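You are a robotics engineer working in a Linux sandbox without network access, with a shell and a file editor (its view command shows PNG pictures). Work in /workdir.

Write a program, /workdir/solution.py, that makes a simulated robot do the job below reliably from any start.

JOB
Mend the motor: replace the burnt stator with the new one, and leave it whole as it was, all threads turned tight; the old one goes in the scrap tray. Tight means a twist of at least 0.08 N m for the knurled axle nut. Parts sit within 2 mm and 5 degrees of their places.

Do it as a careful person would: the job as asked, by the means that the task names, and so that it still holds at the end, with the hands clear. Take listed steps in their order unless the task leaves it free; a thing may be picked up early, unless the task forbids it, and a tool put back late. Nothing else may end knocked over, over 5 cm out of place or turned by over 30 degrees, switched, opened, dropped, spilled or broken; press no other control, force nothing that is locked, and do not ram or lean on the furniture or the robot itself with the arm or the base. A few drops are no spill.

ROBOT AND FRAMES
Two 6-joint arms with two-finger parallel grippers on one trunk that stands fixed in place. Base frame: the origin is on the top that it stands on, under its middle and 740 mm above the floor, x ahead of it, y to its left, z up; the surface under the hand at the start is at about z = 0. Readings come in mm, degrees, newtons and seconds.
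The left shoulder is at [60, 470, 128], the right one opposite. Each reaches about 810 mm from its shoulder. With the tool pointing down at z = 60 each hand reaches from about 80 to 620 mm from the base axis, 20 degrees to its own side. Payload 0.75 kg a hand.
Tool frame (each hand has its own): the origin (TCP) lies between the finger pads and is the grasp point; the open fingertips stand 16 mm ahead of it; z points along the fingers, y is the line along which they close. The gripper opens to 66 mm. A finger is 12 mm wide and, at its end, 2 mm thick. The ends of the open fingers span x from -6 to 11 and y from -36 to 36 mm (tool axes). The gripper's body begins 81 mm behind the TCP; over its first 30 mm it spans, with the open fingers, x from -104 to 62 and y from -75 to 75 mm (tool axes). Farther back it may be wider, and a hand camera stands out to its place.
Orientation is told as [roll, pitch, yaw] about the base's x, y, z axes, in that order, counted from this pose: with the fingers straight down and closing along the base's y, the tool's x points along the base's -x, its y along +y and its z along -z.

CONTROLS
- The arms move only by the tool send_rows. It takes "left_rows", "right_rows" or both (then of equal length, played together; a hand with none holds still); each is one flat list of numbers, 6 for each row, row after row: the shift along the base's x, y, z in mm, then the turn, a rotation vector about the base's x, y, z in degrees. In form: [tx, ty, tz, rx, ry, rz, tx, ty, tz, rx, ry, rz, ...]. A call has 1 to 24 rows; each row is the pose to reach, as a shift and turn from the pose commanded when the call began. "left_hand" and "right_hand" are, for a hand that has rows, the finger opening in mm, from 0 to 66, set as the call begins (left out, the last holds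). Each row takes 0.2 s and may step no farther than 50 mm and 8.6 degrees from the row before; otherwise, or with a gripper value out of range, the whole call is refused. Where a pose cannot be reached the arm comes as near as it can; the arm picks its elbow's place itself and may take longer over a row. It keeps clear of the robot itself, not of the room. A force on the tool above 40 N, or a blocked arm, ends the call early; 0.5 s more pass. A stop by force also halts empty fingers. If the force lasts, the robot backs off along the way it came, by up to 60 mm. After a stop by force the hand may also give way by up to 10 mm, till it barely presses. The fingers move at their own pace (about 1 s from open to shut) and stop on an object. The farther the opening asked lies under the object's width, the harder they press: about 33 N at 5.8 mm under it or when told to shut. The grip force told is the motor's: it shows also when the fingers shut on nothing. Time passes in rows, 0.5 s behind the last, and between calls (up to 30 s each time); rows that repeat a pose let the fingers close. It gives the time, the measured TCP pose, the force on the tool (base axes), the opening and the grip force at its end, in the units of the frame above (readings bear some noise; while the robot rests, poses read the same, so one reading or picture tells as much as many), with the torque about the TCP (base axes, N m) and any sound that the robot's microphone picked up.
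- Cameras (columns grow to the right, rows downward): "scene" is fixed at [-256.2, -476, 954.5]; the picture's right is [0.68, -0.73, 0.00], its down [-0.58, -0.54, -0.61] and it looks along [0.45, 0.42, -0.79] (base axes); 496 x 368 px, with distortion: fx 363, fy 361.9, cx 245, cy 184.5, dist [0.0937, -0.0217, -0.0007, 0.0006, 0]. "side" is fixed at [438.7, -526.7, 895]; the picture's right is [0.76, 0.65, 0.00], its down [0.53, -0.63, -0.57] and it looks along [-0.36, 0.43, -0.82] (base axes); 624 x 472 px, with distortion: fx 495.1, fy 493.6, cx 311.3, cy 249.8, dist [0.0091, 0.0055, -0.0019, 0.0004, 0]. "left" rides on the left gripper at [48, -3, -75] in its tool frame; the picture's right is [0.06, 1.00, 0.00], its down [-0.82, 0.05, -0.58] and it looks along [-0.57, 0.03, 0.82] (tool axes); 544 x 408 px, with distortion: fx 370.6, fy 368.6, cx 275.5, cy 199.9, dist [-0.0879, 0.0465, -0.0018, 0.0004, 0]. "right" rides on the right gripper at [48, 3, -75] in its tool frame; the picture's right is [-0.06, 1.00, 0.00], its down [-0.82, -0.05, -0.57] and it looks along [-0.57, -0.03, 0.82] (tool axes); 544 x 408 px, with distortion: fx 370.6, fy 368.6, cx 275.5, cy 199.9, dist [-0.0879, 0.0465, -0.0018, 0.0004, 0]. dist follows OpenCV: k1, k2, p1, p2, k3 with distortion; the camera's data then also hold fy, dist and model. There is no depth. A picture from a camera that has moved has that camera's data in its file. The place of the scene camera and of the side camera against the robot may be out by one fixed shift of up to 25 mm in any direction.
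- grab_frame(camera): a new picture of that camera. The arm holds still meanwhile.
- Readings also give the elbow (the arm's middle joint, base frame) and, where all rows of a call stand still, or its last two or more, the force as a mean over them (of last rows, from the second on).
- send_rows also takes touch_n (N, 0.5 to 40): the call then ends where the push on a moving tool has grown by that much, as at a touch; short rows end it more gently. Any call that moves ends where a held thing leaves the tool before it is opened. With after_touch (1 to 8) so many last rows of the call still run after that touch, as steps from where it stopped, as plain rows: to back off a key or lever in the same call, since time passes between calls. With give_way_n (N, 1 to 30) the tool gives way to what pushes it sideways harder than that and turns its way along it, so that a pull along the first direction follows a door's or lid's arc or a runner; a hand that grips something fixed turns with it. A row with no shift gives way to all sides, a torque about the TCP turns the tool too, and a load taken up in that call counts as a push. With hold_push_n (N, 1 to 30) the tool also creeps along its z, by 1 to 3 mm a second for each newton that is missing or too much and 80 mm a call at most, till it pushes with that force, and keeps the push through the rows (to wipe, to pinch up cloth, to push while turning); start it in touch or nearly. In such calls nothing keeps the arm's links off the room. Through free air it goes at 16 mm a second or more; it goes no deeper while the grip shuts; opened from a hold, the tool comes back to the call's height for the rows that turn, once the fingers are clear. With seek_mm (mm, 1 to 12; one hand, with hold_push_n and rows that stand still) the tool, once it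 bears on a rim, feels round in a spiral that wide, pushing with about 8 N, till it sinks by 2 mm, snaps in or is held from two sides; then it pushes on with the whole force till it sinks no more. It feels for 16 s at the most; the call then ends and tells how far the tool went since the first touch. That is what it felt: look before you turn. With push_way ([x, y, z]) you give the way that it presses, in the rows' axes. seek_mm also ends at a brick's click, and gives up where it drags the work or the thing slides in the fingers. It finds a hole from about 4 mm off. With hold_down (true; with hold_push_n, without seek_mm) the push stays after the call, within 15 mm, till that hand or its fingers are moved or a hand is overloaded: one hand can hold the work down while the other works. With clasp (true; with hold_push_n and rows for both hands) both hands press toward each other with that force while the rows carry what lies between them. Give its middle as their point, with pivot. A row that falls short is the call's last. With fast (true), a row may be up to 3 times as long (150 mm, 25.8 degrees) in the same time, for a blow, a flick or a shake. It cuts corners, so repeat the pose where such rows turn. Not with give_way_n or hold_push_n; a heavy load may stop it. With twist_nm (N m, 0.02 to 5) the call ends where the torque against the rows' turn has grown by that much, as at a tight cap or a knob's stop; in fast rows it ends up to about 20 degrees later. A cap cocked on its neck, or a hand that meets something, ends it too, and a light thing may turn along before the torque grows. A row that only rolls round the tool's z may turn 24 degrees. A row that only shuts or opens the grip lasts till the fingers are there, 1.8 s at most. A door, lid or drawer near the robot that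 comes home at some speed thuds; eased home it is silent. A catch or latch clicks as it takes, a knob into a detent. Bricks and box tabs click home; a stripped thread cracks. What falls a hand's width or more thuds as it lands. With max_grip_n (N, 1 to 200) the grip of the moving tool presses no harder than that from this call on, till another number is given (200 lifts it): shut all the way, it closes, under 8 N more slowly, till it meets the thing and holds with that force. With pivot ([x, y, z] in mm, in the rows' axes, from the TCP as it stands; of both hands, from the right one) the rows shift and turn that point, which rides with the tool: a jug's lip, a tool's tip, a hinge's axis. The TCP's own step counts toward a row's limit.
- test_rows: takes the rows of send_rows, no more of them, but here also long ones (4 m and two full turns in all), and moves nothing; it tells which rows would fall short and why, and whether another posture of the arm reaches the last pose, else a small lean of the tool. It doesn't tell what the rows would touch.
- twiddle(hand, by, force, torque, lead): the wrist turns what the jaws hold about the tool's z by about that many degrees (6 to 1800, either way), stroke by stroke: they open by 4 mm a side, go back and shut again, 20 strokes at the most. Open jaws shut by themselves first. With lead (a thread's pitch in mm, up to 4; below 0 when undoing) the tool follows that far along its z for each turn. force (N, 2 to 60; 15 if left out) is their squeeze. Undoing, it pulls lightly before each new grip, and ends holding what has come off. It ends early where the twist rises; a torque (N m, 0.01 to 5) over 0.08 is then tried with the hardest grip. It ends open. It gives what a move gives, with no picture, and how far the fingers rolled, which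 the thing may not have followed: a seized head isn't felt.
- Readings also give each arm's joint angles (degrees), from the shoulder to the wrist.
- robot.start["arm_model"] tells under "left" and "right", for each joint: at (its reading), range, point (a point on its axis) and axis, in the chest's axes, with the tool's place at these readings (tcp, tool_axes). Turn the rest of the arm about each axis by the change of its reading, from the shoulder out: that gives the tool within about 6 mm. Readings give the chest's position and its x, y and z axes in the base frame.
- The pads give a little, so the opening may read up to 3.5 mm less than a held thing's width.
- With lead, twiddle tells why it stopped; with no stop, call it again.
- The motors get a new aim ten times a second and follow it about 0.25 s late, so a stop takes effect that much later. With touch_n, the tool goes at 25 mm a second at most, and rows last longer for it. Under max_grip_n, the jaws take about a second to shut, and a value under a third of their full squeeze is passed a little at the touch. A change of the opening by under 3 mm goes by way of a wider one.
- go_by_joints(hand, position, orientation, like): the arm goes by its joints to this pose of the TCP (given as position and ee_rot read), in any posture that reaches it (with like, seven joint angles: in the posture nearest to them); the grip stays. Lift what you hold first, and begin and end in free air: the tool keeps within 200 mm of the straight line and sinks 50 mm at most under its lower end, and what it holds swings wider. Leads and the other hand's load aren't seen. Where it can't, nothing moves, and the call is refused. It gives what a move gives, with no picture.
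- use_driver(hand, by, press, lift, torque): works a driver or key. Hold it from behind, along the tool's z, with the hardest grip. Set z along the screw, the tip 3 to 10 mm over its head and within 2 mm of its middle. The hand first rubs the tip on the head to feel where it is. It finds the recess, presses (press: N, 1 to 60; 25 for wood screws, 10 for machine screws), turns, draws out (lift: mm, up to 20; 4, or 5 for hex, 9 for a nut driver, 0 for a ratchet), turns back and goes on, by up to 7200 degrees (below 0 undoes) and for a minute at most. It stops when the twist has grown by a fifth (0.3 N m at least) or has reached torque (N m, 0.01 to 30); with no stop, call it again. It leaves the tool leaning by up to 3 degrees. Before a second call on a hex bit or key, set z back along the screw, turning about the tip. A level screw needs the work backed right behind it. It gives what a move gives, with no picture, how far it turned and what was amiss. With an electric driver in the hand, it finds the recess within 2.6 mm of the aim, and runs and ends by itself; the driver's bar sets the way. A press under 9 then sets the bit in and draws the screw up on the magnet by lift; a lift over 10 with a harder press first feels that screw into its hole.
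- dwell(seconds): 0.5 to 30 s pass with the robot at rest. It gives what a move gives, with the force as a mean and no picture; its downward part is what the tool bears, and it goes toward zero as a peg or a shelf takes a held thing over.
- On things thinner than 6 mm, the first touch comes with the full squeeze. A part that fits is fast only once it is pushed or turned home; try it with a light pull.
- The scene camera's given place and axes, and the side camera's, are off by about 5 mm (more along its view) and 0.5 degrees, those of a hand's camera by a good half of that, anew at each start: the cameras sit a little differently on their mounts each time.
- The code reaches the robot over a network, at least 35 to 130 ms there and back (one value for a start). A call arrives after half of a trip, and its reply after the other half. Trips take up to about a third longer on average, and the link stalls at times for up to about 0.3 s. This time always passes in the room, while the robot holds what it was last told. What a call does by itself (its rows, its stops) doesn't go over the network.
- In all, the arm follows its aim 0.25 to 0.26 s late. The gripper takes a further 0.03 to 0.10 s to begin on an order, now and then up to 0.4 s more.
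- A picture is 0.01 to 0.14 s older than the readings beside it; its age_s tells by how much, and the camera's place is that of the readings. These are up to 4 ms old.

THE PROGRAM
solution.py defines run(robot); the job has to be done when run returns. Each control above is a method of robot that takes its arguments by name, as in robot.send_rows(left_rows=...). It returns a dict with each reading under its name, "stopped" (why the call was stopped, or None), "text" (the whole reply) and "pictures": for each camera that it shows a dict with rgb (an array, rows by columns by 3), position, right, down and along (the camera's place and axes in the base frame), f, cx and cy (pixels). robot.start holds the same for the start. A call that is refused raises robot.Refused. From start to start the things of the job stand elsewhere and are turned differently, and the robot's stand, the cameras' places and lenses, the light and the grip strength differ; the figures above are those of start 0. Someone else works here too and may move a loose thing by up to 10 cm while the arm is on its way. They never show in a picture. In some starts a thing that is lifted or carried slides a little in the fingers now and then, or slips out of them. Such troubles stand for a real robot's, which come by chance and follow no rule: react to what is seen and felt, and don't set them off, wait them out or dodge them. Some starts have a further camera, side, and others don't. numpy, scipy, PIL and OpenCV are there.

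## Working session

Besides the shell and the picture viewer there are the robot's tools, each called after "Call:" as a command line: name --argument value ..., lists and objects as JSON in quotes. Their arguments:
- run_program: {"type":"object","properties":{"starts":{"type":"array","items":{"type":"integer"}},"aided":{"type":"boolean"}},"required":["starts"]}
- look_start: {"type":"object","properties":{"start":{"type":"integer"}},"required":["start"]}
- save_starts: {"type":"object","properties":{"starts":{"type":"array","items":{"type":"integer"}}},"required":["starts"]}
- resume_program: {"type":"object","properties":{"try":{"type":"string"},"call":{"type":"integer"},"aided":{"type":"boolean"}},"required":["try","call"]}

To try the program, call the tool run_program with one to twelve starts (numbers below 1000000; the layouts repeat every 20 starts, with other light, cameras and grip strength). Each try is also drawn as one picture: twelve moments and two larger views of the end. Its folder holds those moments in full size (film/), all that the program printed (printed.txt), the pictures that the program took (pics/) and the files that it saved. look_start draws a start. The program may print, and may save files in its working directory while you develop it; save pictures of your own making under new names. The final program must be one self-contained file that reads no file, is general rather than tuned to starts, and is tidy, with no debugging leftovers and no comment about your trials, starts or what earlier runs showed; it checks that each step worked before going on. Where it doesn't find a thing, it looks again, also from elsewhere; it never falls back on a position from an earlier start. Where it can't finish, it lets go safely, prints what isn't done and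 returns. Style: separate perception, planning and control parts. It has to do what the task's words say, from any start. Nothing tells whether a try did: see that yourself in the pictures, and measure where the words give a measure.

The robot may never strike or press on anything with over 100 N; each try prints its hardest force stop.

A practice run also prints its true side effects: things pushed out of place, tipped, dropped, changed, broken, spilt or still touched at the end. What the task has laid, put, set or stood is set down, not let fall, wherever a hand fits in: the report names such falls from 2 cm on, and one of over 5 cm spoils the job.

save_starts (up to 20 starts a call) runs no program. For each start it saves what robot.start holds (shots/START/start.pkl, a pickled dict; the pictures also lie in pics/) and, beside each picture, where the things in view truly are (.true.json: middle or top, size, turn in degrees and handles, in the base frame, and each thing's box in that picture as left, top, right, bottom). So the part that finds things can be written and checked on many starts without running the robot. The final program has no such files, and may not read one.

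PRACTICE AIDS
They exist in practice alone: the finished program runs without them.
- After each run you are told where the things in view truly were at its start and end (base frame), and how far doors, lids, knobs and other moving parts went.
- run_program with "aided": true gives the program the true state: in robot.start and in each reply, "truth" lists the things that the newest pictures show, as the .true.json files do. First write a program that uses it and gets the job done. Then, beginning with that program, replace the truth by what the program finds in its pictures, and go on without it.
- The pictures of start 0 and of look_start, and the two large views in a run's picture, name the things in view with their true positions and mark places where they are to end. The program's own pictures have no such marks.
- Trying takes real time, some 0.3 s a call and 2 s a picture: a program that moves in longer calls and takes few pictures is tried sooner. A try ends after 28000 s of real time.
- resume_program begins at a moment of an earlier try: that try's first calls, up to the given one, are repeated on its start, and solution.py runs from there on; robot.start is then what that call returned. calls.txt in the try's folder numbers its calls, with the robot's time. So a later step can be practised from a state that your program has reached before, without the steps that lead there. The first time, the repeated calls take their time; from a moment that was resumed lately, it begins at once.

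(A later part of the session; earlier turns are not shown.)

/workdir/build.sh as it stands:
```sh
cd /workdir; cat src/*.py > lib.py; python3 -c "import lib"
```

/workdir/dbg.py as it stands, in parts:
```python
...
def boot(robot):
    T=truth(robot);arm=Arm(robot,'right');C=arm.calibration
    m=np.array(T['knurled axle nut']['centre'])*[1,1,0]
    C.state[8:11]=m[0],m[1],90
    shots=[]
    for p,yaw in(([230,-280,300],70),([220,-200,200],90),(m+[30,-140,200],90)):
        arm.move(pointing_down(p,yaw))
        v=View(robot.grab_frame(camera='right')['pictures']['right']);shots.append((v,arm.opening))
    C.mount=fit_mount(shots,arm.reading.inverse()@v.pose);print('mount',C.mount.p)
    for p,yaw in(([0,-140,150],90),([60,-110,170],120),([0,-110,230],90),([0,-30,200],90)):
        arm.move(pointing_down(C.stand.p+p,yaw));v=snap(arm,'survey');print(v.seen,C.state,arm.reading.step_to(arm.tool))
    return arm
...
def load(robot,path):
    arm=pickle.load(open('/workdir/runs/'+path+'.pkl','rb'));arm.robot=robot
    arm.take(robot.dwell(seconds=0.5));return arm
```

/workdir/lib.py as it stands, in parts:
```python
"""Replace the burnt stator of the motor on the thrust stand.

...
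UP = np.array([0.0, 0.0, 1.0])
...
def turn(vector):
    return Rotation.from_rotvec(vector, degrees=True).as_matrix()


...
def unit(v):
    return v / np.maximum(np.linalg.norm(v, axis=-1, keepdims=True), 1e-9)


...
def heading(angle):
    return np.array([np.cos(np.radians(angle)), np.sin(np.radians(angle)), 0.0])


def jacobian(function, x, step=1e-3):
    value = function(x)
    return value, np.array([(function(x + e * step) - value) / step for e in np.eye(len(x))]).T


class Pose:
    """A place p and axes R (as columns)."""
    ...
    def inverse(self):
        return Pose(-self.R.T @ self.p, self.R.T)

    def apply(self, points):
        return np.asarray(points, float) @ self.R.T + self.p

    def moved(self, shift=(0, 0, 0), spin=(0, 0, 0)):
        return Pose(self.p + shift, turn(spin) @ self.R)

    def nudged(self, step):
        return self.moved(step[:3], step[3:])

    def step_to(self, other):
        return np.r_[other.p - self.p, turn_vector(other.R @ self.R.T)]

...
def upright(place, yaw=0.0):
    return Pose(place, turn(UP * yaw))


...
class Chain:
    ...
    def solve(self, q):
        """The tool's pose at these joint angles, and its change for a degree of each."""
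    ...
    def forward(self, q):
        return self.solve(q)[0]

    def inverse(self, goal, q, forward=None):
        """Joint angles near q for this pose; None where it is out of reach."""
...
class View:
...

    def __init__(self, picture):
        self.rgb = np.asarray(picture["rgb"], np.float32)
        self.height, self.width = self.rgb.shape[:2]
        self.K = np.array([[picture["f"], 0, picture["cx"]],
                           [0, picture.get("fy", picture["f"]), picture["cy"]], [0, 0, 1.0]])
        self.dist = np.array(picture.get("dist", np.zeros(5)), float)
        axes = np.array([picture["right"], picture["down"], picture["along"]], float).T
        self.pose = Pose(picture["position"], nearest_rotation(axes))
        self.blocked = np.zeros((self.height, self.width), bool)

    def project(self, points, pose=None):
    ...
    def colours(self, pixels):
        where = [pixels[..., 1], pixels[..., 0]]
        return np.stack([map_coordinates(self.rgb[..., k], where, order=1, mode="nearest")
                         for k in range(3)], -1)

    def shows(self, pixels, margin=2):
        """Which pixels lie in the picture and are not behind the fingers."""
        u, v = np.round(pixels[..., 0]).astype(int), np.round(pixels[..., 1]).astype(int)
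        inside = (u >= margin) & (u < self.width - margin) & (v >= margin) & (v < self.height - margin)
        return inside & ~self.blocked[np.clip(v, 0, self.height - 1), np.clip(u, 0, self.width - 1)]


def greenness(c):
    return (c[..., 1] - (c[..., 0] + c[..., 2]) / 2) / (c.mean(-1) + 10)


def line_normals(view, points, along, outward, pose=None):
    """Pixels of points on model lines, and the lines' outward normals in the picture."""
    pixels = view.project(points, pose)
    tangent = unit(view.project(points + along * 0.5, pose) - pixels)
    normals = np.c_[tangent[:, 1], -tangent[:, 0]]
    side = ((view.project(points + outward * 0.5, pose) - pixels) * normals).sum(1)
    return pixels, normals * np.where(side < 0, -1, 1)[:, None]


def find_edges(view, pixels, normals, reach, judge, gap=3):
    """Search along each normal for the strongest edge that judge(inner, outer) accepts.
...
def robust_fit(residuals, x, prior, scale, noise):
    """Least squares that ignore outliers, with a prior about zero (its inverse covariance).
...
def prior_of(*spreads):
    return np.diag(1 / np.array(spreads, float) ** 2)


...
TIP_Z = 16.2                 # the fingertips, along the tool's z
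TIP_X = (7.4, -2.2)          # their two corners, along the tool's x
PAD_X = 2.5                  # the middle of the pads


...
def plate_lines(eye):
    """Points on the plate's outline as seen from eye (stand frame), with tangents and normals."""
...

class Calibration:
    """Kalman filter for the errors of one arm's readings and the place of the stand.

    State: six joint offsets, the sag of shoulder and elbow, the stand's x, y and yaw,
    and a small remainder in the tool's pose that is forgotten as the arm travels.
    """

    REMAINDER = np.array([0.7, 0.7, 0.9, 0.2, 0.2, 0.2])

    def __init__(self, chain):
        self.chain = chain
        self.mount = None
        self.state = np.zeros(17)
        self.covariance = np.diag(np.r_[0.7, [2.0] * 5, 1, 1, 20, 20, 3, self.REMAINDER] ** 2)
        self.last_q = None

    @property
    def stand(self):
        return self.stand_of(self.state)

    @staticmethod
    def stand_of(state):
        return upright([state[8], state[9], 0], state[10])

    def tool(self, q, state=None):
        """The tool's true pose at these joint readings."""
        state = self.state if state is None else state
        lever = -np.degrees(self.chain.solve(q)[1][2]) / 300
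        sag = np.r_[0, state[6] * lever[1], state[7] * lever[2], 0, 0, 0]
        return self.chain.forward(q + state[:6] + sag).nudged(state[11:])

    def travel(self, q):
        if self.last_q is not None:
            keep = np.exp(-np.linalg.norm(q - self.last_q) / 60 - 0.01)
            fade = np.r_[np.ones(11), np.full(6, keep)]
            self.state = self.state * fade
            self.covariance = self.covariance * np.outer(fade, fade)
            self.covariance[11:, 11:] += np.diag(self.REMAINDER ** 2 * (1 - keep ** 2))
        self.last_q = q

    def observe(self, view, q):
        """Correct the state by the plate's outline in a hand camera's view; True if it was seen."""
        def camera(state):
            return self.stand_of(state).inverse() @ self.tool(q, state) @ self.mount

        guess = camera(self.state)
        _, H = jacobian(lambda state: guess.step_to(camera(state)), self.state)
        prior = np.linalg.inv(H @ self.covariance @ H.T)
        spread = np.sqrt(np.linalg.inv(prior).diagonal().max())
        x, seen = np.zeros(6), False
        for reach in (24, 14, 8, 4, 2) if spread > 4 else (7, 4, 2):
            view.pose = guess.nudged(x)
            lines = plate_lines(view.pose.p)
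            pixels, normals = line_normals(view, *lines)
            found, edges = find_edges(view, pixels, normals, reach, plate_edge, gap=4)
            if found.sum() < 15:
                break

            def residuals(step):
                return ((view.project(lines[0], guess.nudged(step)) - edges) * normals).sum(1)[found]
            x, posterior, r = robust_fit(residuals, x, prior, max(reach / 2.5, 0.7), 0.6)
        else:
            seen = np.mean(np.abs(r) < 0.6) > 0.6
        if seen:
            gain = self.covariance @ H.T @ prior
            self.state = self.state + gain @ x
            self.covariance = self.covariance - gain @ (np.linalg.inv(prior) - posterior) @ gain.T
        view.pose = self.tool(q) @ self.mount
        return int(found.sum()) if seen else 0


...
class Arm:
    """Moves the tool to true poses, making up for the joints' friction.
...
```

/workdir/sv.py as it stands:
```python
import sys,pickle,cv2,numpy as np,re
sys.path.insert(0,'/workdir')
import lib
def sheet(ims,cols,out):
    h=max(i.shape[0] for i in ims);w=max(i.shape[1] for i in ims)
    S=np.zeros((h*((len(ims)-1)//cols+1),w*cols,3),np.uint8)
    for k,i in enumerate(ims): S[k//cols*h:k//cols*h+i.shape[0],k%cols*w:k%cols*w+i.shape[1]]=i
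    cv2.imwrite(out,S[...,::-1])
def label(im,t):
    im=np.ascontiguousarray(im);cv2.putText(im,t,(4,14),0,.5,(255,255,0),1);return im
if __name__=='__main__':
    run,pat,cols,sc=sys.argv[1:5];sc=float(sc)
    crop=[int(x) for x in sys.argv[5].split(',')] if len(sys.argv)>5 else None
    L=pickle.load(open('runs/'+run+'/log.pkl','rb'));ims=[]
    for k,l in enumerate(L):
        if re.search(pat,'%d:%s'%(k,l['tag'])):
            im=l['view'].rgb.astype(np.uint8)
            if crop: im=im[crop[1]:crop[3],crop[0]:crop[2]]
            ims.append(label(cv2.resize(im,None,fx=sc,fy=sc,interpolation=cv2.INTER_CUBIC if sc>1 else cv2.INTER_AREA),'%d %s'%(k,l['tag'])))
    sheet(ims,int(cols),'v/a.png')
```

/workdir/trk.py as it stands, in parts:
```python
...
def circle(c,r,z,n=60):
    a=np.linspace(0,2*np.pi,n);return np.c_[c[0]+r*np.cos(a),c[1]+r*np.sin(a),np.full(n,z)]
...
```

View /workdir/v/a.png

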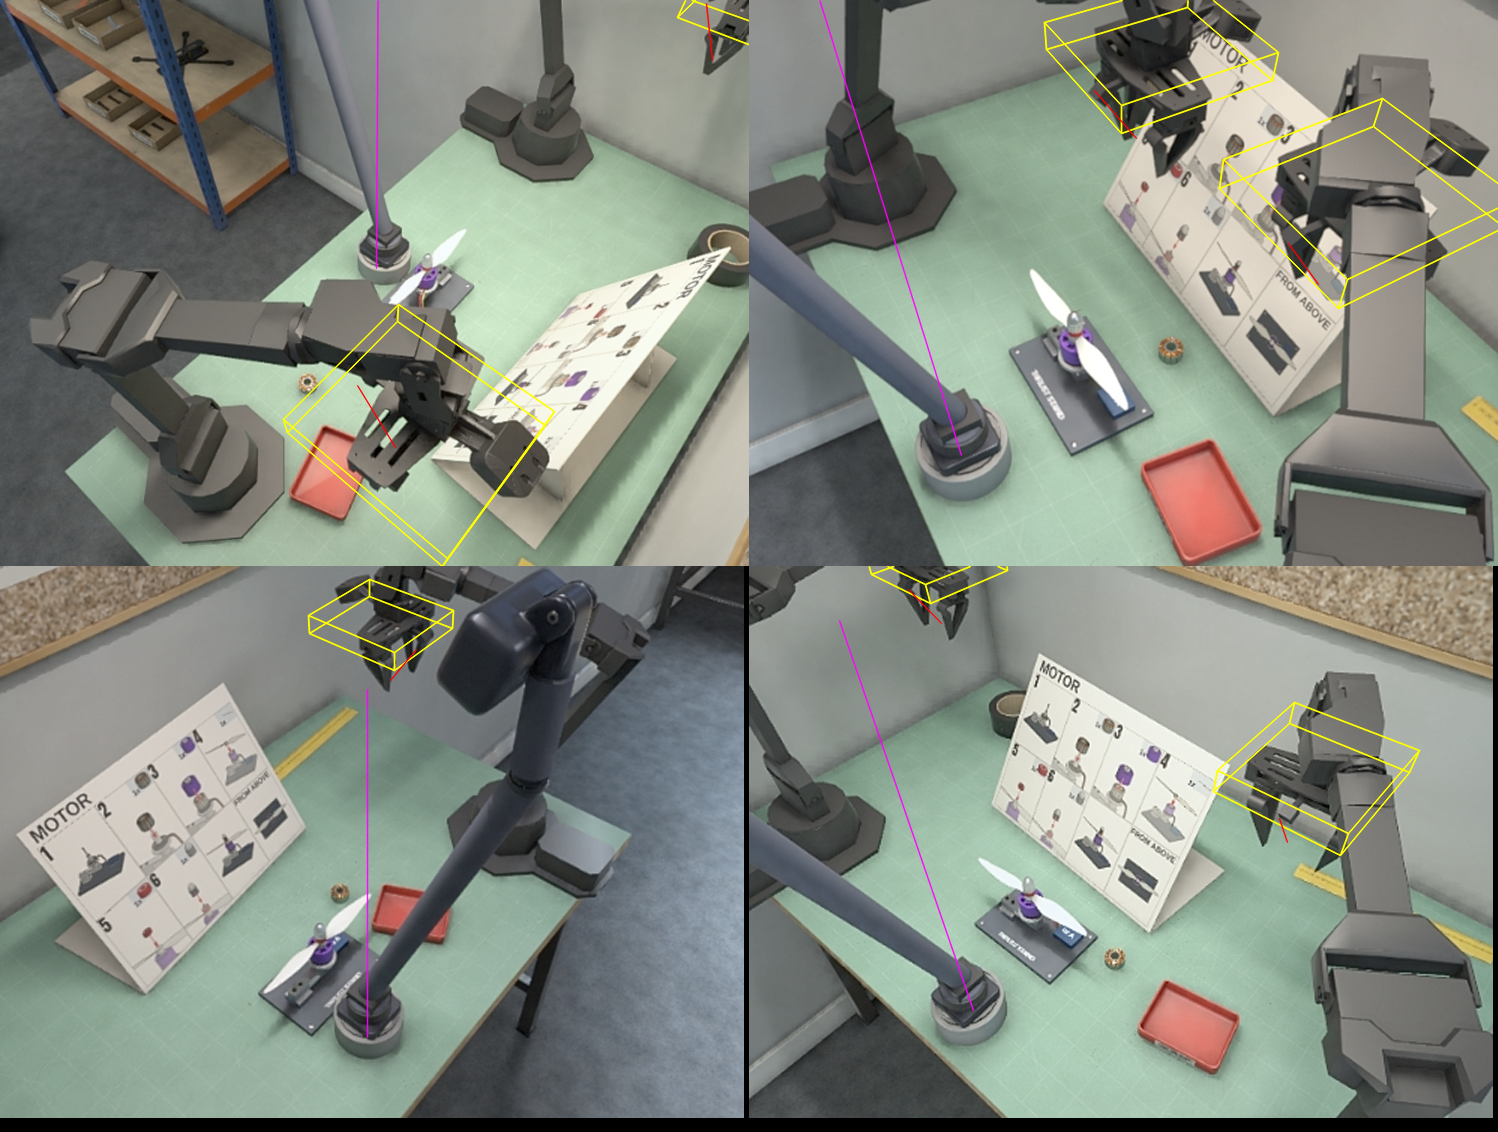

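```bash
cd /workdir; python3 - <<'E'
s=open('src/b_view.py').read()
s=s.replace('''    def __init__(self, picture):
        self.rgb = np.asarray(picture["rgb"], np.float32)
''','''    def __init__(self, picture, gain=1.0):
        self.rgb = np.asarray(picture["rgb"], np.float32) * np.float32(gain)
''')
s=s.replace('''def line_normals(''','''def gain_of(picture):
    """Colour gains that give the green mat in this picture its standard colour."""
    rgb = np.asarray(picture["rgb"], np.float32)
    mat = rgb[greenness(rgb) > 0.12]
    return np.array([118, 147, 122]) / np.median(mat, 0) if len(mat) > 2000 else np.ones(3)


def line_normals(''')
a=s.index('class Calibration:')
s=s[:a]+'''class Calibration:
    """Kalman filter for the errors of one arm's readings and the place of the stand."""

    OFFSETS, SAG, STAND = slice(0, 6), slice(6, 8), slice(8, 11)
    HAND, CAMERA, REST = slice(11, 14), slice(14, 16), slice(16, 22)
    # Spreads of: the joints' offsets, the sag of shoulder and elbow, the stand's x, y and yaw,
    # the fingers' shift from the wrist's axis, the camera's tilt on its mount, and a small
    # remainder in the tool's pose that is forgotten as the arm travels.
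    SPREAD = np.array([0.7, 2, 2, 2, 2, 2, 1, 1, 20, 20, 3, 0.6, 0.4, 0.7, 0.35, 0.35,
                       0.6, 0.6, 0.8, 0.17, 0.17, 0.2])

    def __init__(self, chain):
        self.chain = chain
        self.mount = None
        self.state = np.zeros(len(self.SPREAD))
        self.covariance = np.diag(self.SPREAD ** 2)
        self.last_q = None

    def stand(self, state=None):
        x, y, yaw = (self.state if state is None else state)[self.STAND]
        return upright([x, y, 0], yaw)

    def tool(self, q, state=None):
        """The tool's true pose at these joint readings."""
        state = self.state if state is None else state
        lever = -np.degrees(self.chain.solve(q)[1][2]) / 300
        sag = np.r_[0, state[self.SAG] * lever[1:3], 0, 0, 0]
        return self.chain.forward(q + state[self.OFFSETS] + sag).nudged(state[self.REST]) @ Pose(state[self.HAND])

    def eye(self, state=None):
        """The camera's pose in the tool's frame. A tilt leaves the fingertips where they are seen."""
        tilt = turn(np.r_[(self.state if state is None else state)[self.CAMERA], 0])
        return Pose(TIP - tilt @ TIP, tilt) @ self.mount

    def travel(self, q):
        if self.last_q is not None:
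            keep = np.exp(-np.linalg.norm(q - self.last_q) / 60 - 0.01)
            fade = np.ones(len(self.state))
            fade[self.REST] = keep
            self.state = self.state * fade
            self.covariance = self.covariance * np.outer(fade, fade) + np.diag(self.SPREAD ** 2 * (1 - fade ** 2))
        self.last_q = q

    def observe(self, view, q):
        """Correct the state by the plate's outline in a hand camera's view.

        Returns on how many points the outline was seen.
        """
        def camera(state):
            return self.stand(state).inverse() @ self.tool(q, state) @ self.eye(state)

        guess = camera(self.state)
        _, H = jacobian(lambda state: guess.step_to(camera(state)), self.state)
        prior = np.linalg.inv(H @ self.covariance @ H.T)
        spread = np.sqrt(np.linalg.inv(prior).diagonal().max())
        x, seen = np.zeros(6), False
        for reach in (24, 14, 8, 4, 2) if spread > 4 else (7, 4, 2):
            view.pose = guess.nudged(x)
            lines = plate_lines(view.pose.p)
            pixels, normals = line_normals(view, *lines)
            found, edges = find_edges(view, pixels, normals, reach, plate_edge, gap=4)
            if found.sum() < 15:
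                break

            def residuals(step):
                return ((view.project(lines[0], guess.nudged(step)) - edges) * normals).sum(1)[found]
            x, posterior, r = robust_fit(residuals, x, prior, max(reach / 2.5, 0.7), 0.6)
        else:
            seen = np.mean(np.abs(r) < 0.6) > 0.6
        if seen:
            gain = self.covariance @ H.T @ prior
            self.state = self.state + gain @ x
            self.covariance = self.covariance - gain @ (np.linalg.inv(prior) - posterior) @ gain.T
        view.pose = self.tool(q) @ self.eye()
        return int(found.sum()) if seen else 0
'''
s=s.replace('''PAD_X = 2.5                  # the middle of the pads
''','''TIP = np.array([2.5, 0.0, TIP_Z])    # the point between them
''')
open('src/b_view.py','w').write(s)
E
cat > src/c_parts.py <<'E'


# =============================================================================
# Perception: the motor's parts
# =============================================================================

def is_mat(c):
    return greenness(c) > 0.10


def is_red(c):
    return (c[..., 0] > 1.7 * c[..., 1] + 6) & (c[..., 0] > 1.7 * c[..., 2] + 6) & (c[..., 1] < 1.35 * c[..., 2] + 6)


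def is_purple(c):
    return (c[..., 2] > 1.35 * c[..., 1] + 5) & (c[..., 0] > 0.95 * c[..., 1])


def is_copper(c):
    return (c[..., 0] > 1.25 * c[..., 1] + 4) & (c[..., 1] > 1.2 * c[..., 2] + 2)


def is_pale(c):
    return (greenness(c) < 0.07) & (c.min(-1) > 0.75 * c.max(-1)) & (c.mean(-1) > 75)


def is_soot(c):
    return (c.max(-1) < 55) & (c.min(-1) > 0.6 * c.max(-1) - 4)


class Part:
    """A part as a turned shape about its own z, with the origin in the middle of its underside.

    profile: (radius, height) of the circles that make up its outline.
    rings: (radius, height, way) of circles on its top; way is 1 where the part's colour
        lies inside the circle, -1 where it lies outside, and 0 where any edge will do.
    seat: the height of its underside in the whole motor.
    hold: how far above its underside the fingertips go.
    """

    def __init__(self, name, colour, seat, hold, profile, rings=(), plain=True, blade=None):
        self.name, self.colour, self.seat, self.hold = name, colour, seat, hold
        self.profile, self.rings, self.plain, self.blade = np.array(profile, float), rings, plain, blade
        self.radius, self.height = self.profile.max(0)

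    def edges(self, view, pose):
        """Points of the part that show as edges, their normals in the picture, and
        whether the part's own colour must lie on their inner side."""
        around = np.array([heading(a) for a in np.arange(0, 360, 5)])
        skin = np.concatenate([around * r + UP * z for r, z in self.profile])
        ways = around[:, :2]
        points = [skin[np.argmax(view.project(pose.apply(skin)) @ ways.T, 0)]]
        normals, tinted = [ways], [np.full(len(ways), self.plain)]
        lines = [(around * r + UP * z, np.cross(UP, around), around * (way or 1), way != 0)
                 for r, z, way in self.rings]
        if self.blade is not None:
            clear = np.abs(points[0][:, 1]) > 0.7 * self.radius
            points, normals, tinted = [points[0][clear]], [ways[clear]], [tinted[0][clear]]
            lines += [line + (False,) for line in self.blade_lines()]
        for where, along, outward, tint in lines:
            points.append(where)
            normals.append(line_normals(view, pose.apply(where), along @ pose.R.T, outward @ pose.R.T)[1])
            tinted.append(np.full(len(where), tint))
        return np.concatenate(points), np.concatenate(normals), np.concatenate(tinted)

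    def blade_lines(self):
        reach = np.r_[np.arange(11, 50, 1.5), np.arange(50, 108, 4)]
        for column in (1, 3):
            line = np.c_[reach, np.interp(reach, *self.blade.T[[0, column]]), np.interp(reach, *self.blade.T[[0, column + 1]])]
            for flip in ([1, 1, 1], [-1, -1, 1]):
                yield line * flip, unit(np.gradient(line, axis=0)) * flip, np.sign(line * [0, 1, 0]) * flip

    def judge(self, tinted):
        def direction(inner, outer):
            change = outer - inner
            shape = (-1,) + (1,) * (change.ndim - 2)
            good = np.where(tinted.reshape(shape), self.colour(inner) & ~self.colour(outer),
                            np.linalg.norm(change, axis=-1) > 9)
            return unit(change) * good[..., None]
        return direction


# A blade's two edges: distance from the hub's axis, then side and height of each.
BLADE = np.array([[10, 4.5, 7, -4.5, 3], [20, 7, 8, -7, 2], [30, 9.5, 8, -9.5, 2], [40, 11, 8, -11, 2], [55, 12, 8, -12, 2],
                  [70, 11, 7, -11, 3], [85, 9, 7, -9, 3], [100, 6, 6, -6, 4], [110, 3, 6, -3, 4]], float)

BURNT = Part("burnt stator", is_soot, 66, 6, [(15.5, 0), (15.5, 16), (14, 19)])
STATOR = Part("new stator", is_copper, 66, 6, [(15.5, 0), (15.5, 16)], [(14, 18, 1), (8.4, 18.5, -1)], plain=False)
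BELL = Part("bell", is_purple, 67, 9, [(19, 0), (19, 20), (17.5, 23)], [(8, 26, -1)])
PROPELLER = Part("propeller", is_pale, 93, 2, [(8, 0), (8, 10)], [(8, 10, 0), (2.7, 10, 0)], plain=False, blade=BLADE)
BEARING = Part("thrust bearing", is_red, 103, 2, [(8.8, 0), (8.8, 8)], [(6, 8, -1)])
NUT = Part("axle nut", is_pale, 111, 3, [(8.8, 0), (8.8, 12), (7.6, 15), (6.4, 19), (4.4, 22.4), (1.5, 24.8)], plain=False)


def best_shift(view, part, pose, reach):
    """The shift of the part's picture, up to reach pixels, that puts most of its edges on edges."""
    points, normals, tinted = part.edges(view, pose)
    steps = np.arange(-reach, reach + 0.1, 1.5)
    shifts = np.stack(np.meshgrid(steps, steps), -1).reshape(-1, 2)
    pixels = view.project(pose.apply(points))[:, None] + shifts
    inner, outer = (view.colours(pixels + normals[:, None] * k) for k in (-2, 2))
    strength = np.minimum(((outer - inner) * part.judge(tinted)(inner, outer)).sum(-1) / 30, 1)
    return shifts[np.argmax((strength * view.shows(pixels)).sum(0))]


def fit_part(view, part, guess, spread, search=6.0):
    """Fit a part's pose to its edges in a view, from a guess up to search mm off.

    spread is how far each of the pose's six numbers may stray.
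    Returns the pose, the share of its visible edges that were found, and their count.
    """
    spread = np.maximum(np.array(spread, float), 1e-3)
    middle = guess.apply(UP * part.height / 2)
    depth = (middle - view.pose.p) @ view.pose.R[:, 2]
    shift = best_shift(view, part, guess, search * view.K[0, 0] / depth)
    pixel, J = jacobian(lambda step: view.project(middle + step), np.zeros(3))
    x = np.r_[spread[:3] * np.linalg.pinv(J * spread[:3]).dot(shift), 0, 0, 0]
    centre = Pose(UP * part.height / 2)

    def pose_at(step):
        return (guess @ centre).nudged(step) @ centre.inverse()

    for reach in (6, 4, 3, 2):
        pose = pose_at(x)
        points, normals, tinted = part.edges(view, pose)
        pixels = view.project(pose.apply(points))
        found, edges = find_edges(view, pixels, normals, reach, part.judge(tinted), gap=2)
        if found.sum() < 12:
            return guess, 0.0, 0

        def residuals(step):
            return ((view.project(pose_at(step).apply(points)) - edges) * normals).sum(1)[found]
        x, _, r = robust_fit(residuals, x, prior_of(*spread), max(reach / 2.2, 1.0), 1.0)
    good = np.count_nonzero(np.abs(r) < 1.0)
    return pose_at(x), good / max(np.count_nonzero(view.shows(pixels, 6)), 1), good
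E
sh build.sh
cat > recal.py <<'E'
import sys; sys.path.insert(0,'/workdir')
import pickle,numpy as np,lib
from lib import *
np.set_printoptions(linewidth=200,suppress=True,precision=2)
st=pickle.load(open('shots/11/start.pkl','rb'))
class R: start=st
arm=Arm(R,'right');C=arm.calibration;C.state[8:11]=108,-20,90;g=gain_of(st['pictures']['right']);print(g)
L=[]
for r in('008','009','010','012'):
    l=pickle.load(open(f'runs/{r}_start11/log.pkl','rb'))
    for x in l: x['run']=r
    L+=l
C.mount=L[0]['mount']
for l in L: l['view'].rgb=l['view'].rgb.astype(np.float32)*np.float32(g)
for rep in range(2):
  for l in L[::3] if rep==0 else L:
    v=l['view'];C.travel(l['q']);v.seen=C.observe(v,l['q']);l['tool']=C.tool(l['q']);l['stand']=C.stand();l['mount']=C.eye()
  print(C.state)
for l in L: l['view'].rgb=np.clip(l['view'].rgb,0,255).astype(np.uint8)
pickle.dump(L,open('all11.pkl','wb'))
E
python3 recal.py
cat > ov.py <<'E'
import sys; sys.path.insert(0,'/workdir')
import pickle,numpy as np,lib,cv2,copy
from lib import *
from sv import sheet,label
np.set_printoptions(linewidth=200,suppress=True,precision=2)
def overlay(v,part,pose,text='',S=300,half=None):
    c=v.project(pose.apply(UP*part.height/2));d=np.linalg.norm(pose.p-v.pose.p)
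    half=half or (part.radius+(14 if part.blade is not None else 7))*370/d;k=S/2/half
    M=np.array([[k,0,S/2-k*c[0]],[0,k,S/2-k*c[1]]])
    im=cv2.warpAffine(np.clip(255*(np.clip(v.rgb,0,255)/255)**.75,0,255).astype(np.uint8),M,(S,S),flags=cv2.INTER_CUBIC)
    P,n,t=part.edges(v,pose);px=v.project(pose.apply(P));f,e=find_edges(v,px,n,2,part.judge(t),gap=2);sh=v.shows(px)
    ok=f&(np.abs(((px-e)*n).sum(1))<1)
    for p,o,s in zip(px,ok,sh):
        cv2.circle(im,tuple(((p-c)*k*16+S/2*16).astype(int).tolist()),14,(0,255,255) if o else (255,0,0) if s else (90,90,90),-1,cv2.LINE_AA,4)
    return label(im,text)
KEY={'new':STATOR,'purple':BELL,'long':PROPELLER,'red':BEARING,'knurl':NUT,'burnt':BURNT}
def truth_pose(l,key):
    t=[x for x in l['truth'] or [] if x['name'].startswith(key) and 'centre' in x]
    if not t: return None
    t=t[0];return upright(np.array(t['centre'])-UP*KEY[key].height/2+(l['stand'].p-[108,-20,0]),t['yaw'])
def load11():
    L=pickle.load(open('/workdir/all11.pkl','rb'))
    for l in L: l['view'].rgb=l['view'].rgb.astype(np.float32)
    return L
if __name__=='__main__':
    L=load11();ims=[]
    for key in('new','purple','long','red','knurl'):
        for tag in('above','at','held','aim'):
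            l=[x for x in L if x['run']=='010' and x['tag']==key+' '+tag][0];g=truth_pose(l,key)
            p,share,n=fit_part(l['view'],KEY[key],g,[3,3,1.5,.5,.5,3*(key=='long')])
            print(key,tag,g.step_to(p),'%.2f'%share,n);ims.append(overlay(l['view'],KEY[key],p,l['tag']))
    sheet(ims,4,'v/a.png')
E
python3 ov.py
```

```text
[1.05 1.04 1.03]
[  0.08   0.69  -1.1   -1.8    0.77  -0.26  -0.3    0.61 111.02 -21.19  89.71   1.    -0.17  -0.04  -0.4    0.01  -0.18  -0.41  -0.2   -0.04   0.09  -0.06]
[ -0.     0.71  -1.11  -1.83   0.88  -0.24  -0.34   0.6  111.68 -21.81  89.61   1.31  -0.29   0.32  -0.48  -0.1    0.19  -0.53  -0.26  -0.01   0.11  -0.15]
new above [-0.82 -1.55  0.02 -0.26 -0.28 -0.  ] 0.60 129
new at [-1.26 -1.92  0.62  0.35  0.07 -0.  ] 0.53 115
new held [-1.51 -1.83  0.86  0.12 -0.17  0.  ] 0.60 106
new aim [-0.46 -1.89  0.31  0.3  -0.14  0.  ] 0.66 119
purple above [-1.22 -0.32 -1.58  0.23  0.04  0.  ] 0.65 93
purple at [-1.12 -0.   -1.38  0.45 -0.23  0.  ] 0.65 93
purple held [-1.68  0.82 -2.73  0.26  0.21 -0.  ] 0.63 78
purple aim [-0.55  0.39 -3.48  0.7   0.02  0.  ] 0.76 95
long above [-0.95  0.05 -1.58 -0.02 -0.06 -0.92] 0.78 225
long at [-0.42 -0.33 -1.33  0.04  0.02 -0.9 ] 0.72 212
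long held [-1.6   0.38 -3.09  0.15  0.1  -0.64] 0.52 127
long aim [-0.47 -0.8  -1.54  0.08 -0.34 -0.83] 0.51 123
red above [-0.28 -0.64 -1.66 -0.06 -0.05 -0.  ] 0.82 118
red at [-0.27 -0.2  -2.32  0.17 -0.11 -0.  ] 0.78 113
red held [-1.54  0.23 -2.58  0.27 -0.12 -0.  ] 0.75 92
red aim [-0.83  0.47 -2.25  0.04  0.03 -0.  ] 0.76 93
knurl above [-0.37  0.36 -0.17 -0.18  0.   -0.  ] 0.76 55
knurl at [-0.76  1.01 -2.09  0.14  0.04 -0.  ] 0.47 34
knurl held [-1.84  1.08 -1.64  0.27 -0.03  0.  ] 0.69 35
knurl aim [-0.11 -0.16 -0.93  0.23  0.02 -0.  ] 0.94 49
```

View /workdir/v/a.png

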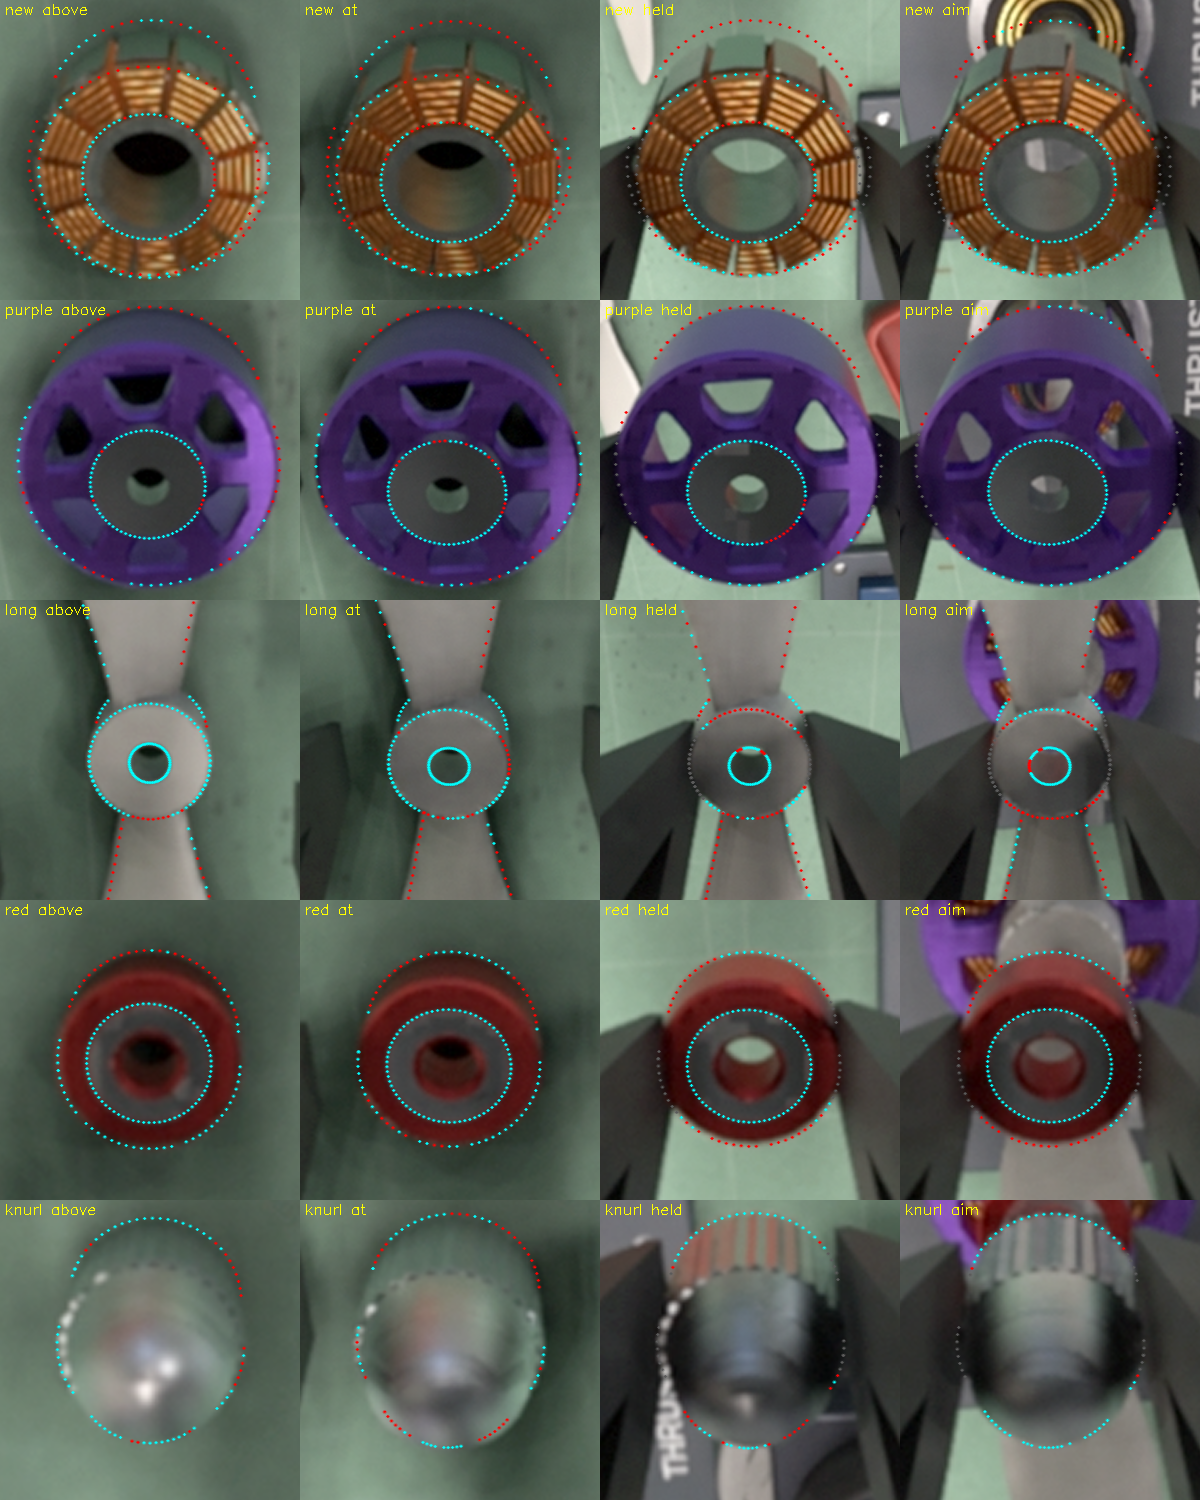

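```bash
cd /workdir; cat > bund.py <<'E'
from ov import *
from scipy.optimize import least_squares
L=load11()
def make(key,d):
    if key=='red': return Part('b',is_red,0,0,[(d[0],d[1]),(d[0],8-d[2]),(d[0]-d[2],8)],[(d[3],8,-1)],plain=False)
    if key=='purple': return Part('b',is_purple,0,0,[(d[0],0),(d[0],d[1]),(d[2],d[3])],[(d[4],26,-1)],plain=False)
    if key=='new': return Part('b',is_copper,0,0,[(d[0],d[1]),(d[0],19-d[1]),(d[2],d[3])],[(d[2],d[3],1),(d[4],19,-1),(d[5],19,0)],plain=False)
    if key=='knurl': return Part('b',is_pale,0,0,[(d[0],0),(d[0],d[1]),(d[2],16),(d[3],19),(d[4],22),(d[5],24),(.5,25)],plain=False)
    if key=='long':
        B=BLADE.copy();B[:,1:]=d[2:].reshape(-1,4);return Part('b',is_pale,0,0,[(d[0],0),(d[0],10)],[(d[0],10,0),(d[1],10,0)],plain=False,blade=B)
D0={'red':[8.8,.3,.6,6.1],'purple':[19,20,17.5,23,8],'new':[15.4,2.5,14,18,8.3,6.5],'knurl':[8.8,12,7.7,6.9,5,3],'long':np.r_[8,2.7,BLADE[:,1:].ravel()]}
TAGS={'red':(['red over','red at','no nut','red done'],['red left','red high','red above','red at']),
 'purple':(['purple over','purple at','no prop','purple done'],['purple left','purple high','purple above','purple at']),
 'new':(['new done'],['new high','new above','new at']),'knurl':(['over nut','at nut'],['knurl left','knurl high','knurl above','knurl at']),
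 'long':(['long over','long at','no bearing','long done','no nut'],['long left','long high','long above','long at'])}
for key in sys.argv[1:]:
    groups={}
    for l in L:
        if l['tag'] in TAGS[key][0]+TAGS[key][1]+[key+' held',key+' aim'] and l['truth']:
            g=truth_pose(l,key)
            if g is None: continue
            held=l['opening']<2*KEY[key].radius
            groups.setdefault((id(l) if held else 0,)+tuple((g.p-l['stand'].p).round(0))+(round(g.yaw),),[]).append((l,g))
    G=list(groups.values());d0=np.array(D0[key],float);nd=len(d0);x=np.r_[d0,np.zeros(4*len(G))];N=sum(map(len,G))
    x=np.r_[x,np.zeros(3*N)]
    def poses(x):
        out=[];k=0
        for i,g in enumerate(G):
            for l,p in g:
                s=x[nd+4*i:nd+4*i+4];out.append((l,p.moved(s[:3]+x[nd+4*len(G)+3*k:][:3],[0,0,s[3]])));k+=1
        return out
    for i,g in enumerate(G):
        l,p=g[-1];q=fit_part(l['view'],make(key,d0),p,[3,3,1.5,0,0,3*(key=='long')])[0];x[nd+4*i:nd+4*i+4]=p.step_to(q)[[0,1,2,5]]
    for reach in(5,3,2,2):
        part=make(key,x[:nd]);obs=[]
        for l,p in poses(x):
            v=l['view'];P,n,t=part.edges(v,p);px=v.project(p.apply(P));f,e=find_edges(v,px,n,reach,part.judge(t),gap=2);obs.append((f,e,n))
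        def res(x):
            part=make(key,x[:nd]);r=[]
            for (l,p),(f,e,n) in zip(poses(x),obs):
                v=l['view'];P=part.edges(v,p)[0]
                r.append(((v.project(p.apply(P))-e)*n).sum(1)[f] if len(P)==len(e) else np.zeros(f.sum()))
            pri=(x[:nd]-d0)/(1.5 if key!='long' else np.r_[1,1,np.tile([3,1.5],18)])
            return np.r_[np.concatenate(r),pri*.5,x[nd:nd+4*len(G)]/4*.5,x[nd+4*len(G):]/.25*.5]
        r=least_squares(res,x,loss='cauchy',f_scale=.6,diff_step=None,max_nfev=8);x=r.x
    print(key,N,'dims',x[:nd] if key!='long' else (x[:2],x[2:nd].reshape(-1,4)),'med',np.median(np.abs(r.fun)))
    for i,g in enumerate(G): print('   ',[l['tag'] for l,_ in g],x[nd+4*i:nd+4*i+4])
E
python3 bund.py red purple new knurl
```

```text
red 13 dims [8.86 0.47 0.86 6.05] med 0.1144901729708298
    ['no nut', 'no nut', 'red over', 'red at', 'red done'] [-0.26  0.15 -2.36 -1.33]
    ['red above'] [-0.92 -0.35 -1.43 -0.29]
    ['red left', 'red high', 'red above', 'red at'] [-0.23 -0.46 -1.85 -0.6 ]
    ['red held'] [-1.55  0.19 -2.53 -0.24]
    ['red over'] [-1.    1.02 -2.83  0.07]
    ['red aim'] [-0.86  0.24 -1.74  2.31]
purple 13 dims [18.22 20.55 17.86 22.44  7.83] med 0.2833218990294814
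    ['no prop'] [-0.51 -1.71 -0.1  -0.01]
    ['no prop'] [-0.47 -0.99 -0.2   3.67]
    ['purple over', 'purple at'] [-0.38 -0.54 -2.07  0.27]
    ['purple above'] [-0.51 -1.14  0.18  2.41]
    ['purple left', 'purple high', 'purple above', 'purple at'] [-1.34 -1.41  1.2   1.35]
    ['purple held'] [-1.64 -0.14 -1.34 -2.57]
    ['purple over'] [ -0.69  -0.39  -2.25 -10.99]
    ['purple aim'] [-0.68 -0.84 -1.83 -2.87]
    ['purple done'] [-0.47 -1.14 -0.56 -0.08]
new 6 dims [14.59  3.07 14.23 18.2   8.45  6.45] med 0.35428148949740346
    ['new high', 'new above', 'new at'] [-1.02 -1.13 -0.9  -3.8 ]
    ['new held'] [-1.41 -1.33 -0.37 -1.  ]
    ['new aim'] [-0.45 -1.7  -0.44 -0.94]
    ['new done'] [-0.45 -2.1   3.2   7.37]
knurl 9 dims [ 8.59 14.34  7.71  7.16  5.    3.  ] med 0.2992767933492644
    ['over nut', 'at nut'] [-0.64 -2.25 -3.48 -2.34]
    ['knurl above'] [ 0.46  2.06 -4.99  0.08]
    ['knurl left', 'knurl high', 'knurl above', 'knurl at'] [-0.09  0.79 -2.53  2.2 ]
    ['knurl held'] [-1.8   1.29 -2.91  0.62]
    ['knurl aim'] [ 0.01  0.38 -3.05  0.32]
```

```bash
cd /workdir; time python3 bund.py long
```

```text
long 15 dims (array([7.9 , 2.67]), array([[  5.58,  -1.32,  -4.9 ,   1.96],
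       [  1.29,  37.91, -10.46,   5.57],
       [  9.99,  -0.44, -18.74,   2.91],
       [ 11.7 ,   4.21, -13.47,   1.69],
       [  9.69,   6.87, -12.03,   4.29],
       [  8.26,   1.23, -32.55, -22.48],
       [ -1.76,  69.47,  -8.22,  15.7 ],
       [ 50.57,  75.05, -18.11, -42.51],
       [ 22.05,   5.88,   6.86, -30.73]])) med 0.0
    ['no nut', 'no nut'] [ -0.02   0.16 -43.69  -0.09]
    ['no bearing', 'no bearing', 'long over', 'long at'] [ 0.08  0.01 -0.68  1.35]
    ['long above'] [  0.16   5.89 -28.12   0.22]
    ['long left', 'long high', 'long above', 'long at'] [ -5.82 -38.95   4.01   1.78]
    ['long held'] [-0.24  0.23  1.36 -0.03]
    ['long over'] [ -0.09   0.19 -34.77  -0.22]
    ['long aim'] [ -0.57  -0.49 -57.36   1.12]
    ['long done'] [-0.22 -0.96 -0.41  1.62]
real	0m54.414s
user	0m56.391s
sys	0m0.504s
```

```bash
cd /workdir; cat > t10.py <<'E'
from ov import *
from scipy.optimize import least_squares
L=load11()
st=pickle.load(open('shots/11/start.pkl','rb'))
class R: start=st
C=Arm(R,'right').calibration;C.mount=pickle.load(open('runs/008_start11/log.pkl','rb'))[0]['mount']
obs=[]
for k,l in enumerate(L):
    v=l['view']
    if not v.seen or (l['tag'] in('tw','s') and k%4) or (l['tag'].endswith(' in') and k%3): continue
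    cam=l['stand'].inverse()@v.pose;v.pose=cam
    lines=plate_lines(cam.p);px,n=line_normals(v,*lines);f,e=find_edges(v,px,n,2,plate_edge,gap=4)
    ok=f&(np.abs(((px-e)*n).sum(1))<1)
    if ok.sum()>25: obs.append((v,l['q'],lines[0][ok],e[ok],n[ok],l['tag']))
print(len(obs))
S=C.SPREAD[:16]
def res(x,mode,split=False):
    s=np.r_[x[:16],np.zeros(6)];out=[];a=x[16:]*mode
    for v,q,P,e,n,_ in obs:
        cam=C.stand(s).inverse()@C.tool(q,s)@C.eye(s)
        P=P*[1+a[0]/85,1+a[1]/55,1]+np.outer(np.where(P[:,2]>3,a[2],a[3]),UP)
        out.append(((v.project(P,cam)-e)*n).sum(1)+a[4])
    if split: return out
    return np.r_[np.concatenate(out),(x[:16]-x0[:16])/S*1.5,x[16:]/3*1.5]
x0=np.r_[np.zeros(8),108,-20,90,np.zeros(5),np.zeros(5)]
for mode in([0]*5,[0,0,0,0,1],[1]*5):
    r=least_squares(res,x0,args=(np.array(mode),),loss='soft_l1',f_scale=.5,x_scale=np.r_[S,np.ones(5)],max_nfev=15)
    o=res(r.x,np.array(mode),True);print(r.x,np.sqrt(np.mean(np.concatenate(o)**2)))
    s=np.r_[r.x[:16],np.zeros(6)]
    for t in('red at','red down'):
        l=[l for l in L if l['tag']==t][0];print('   ',t,(C.stand(s).inverse()@C.tool(l['q'],s)).apply(TIP),l['stand'].inverse().apply(l['tool'].apply(TIP)))
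E
time python3 t10.py
```

```text
104
[  0.06   0.09  -0.46  -1.8    0.65  -0.14  -0.01   0.21 111.56 -21.49  89.6    0.15   0.07  -0.    -0.14   0.19   0.     0.     0.     0.     0.  ] 0.4093895108896694
    red at [  1.38   0.75 105.03] [  0.86  -0.09 105.43]
    red down [-79.26 -80.02   2.62] [-79.43 -80.39   2.58]
[  0.06   0.09  -0.46  -1.8    0.65  -0.14  -0.01   0.2  111.56 -21.46  89.6    0.15   0.07  -0.    -0.14   0.19   0.     0.     0.     0.     0.01] 0.40936316436019954
    red at [  1.37   0.75 105.05] [  0.86  -0.09 105.43]
    red down [-79.28 -80.03   2.63] [-79.43 -80.39   2.58]
[  0.06   0.07  -0.45  -1.79   0.62  -0.14  -0.02   0.23 111.53 -21.46  89.6    0.14   0.06   0.    -0.14   0.18  -0.05  -0.06   0.18  -0.17   0.05] 0.3958317755613463
    red at [  1.31   0.74 105.12] [  0.86  -0.09 105.43]
    red down [-79.32 -80.02   2.69] [-79.43 -80.39   2.58]
real	0m30.224s
user	0m32.540s
sys	0m0.725s
```

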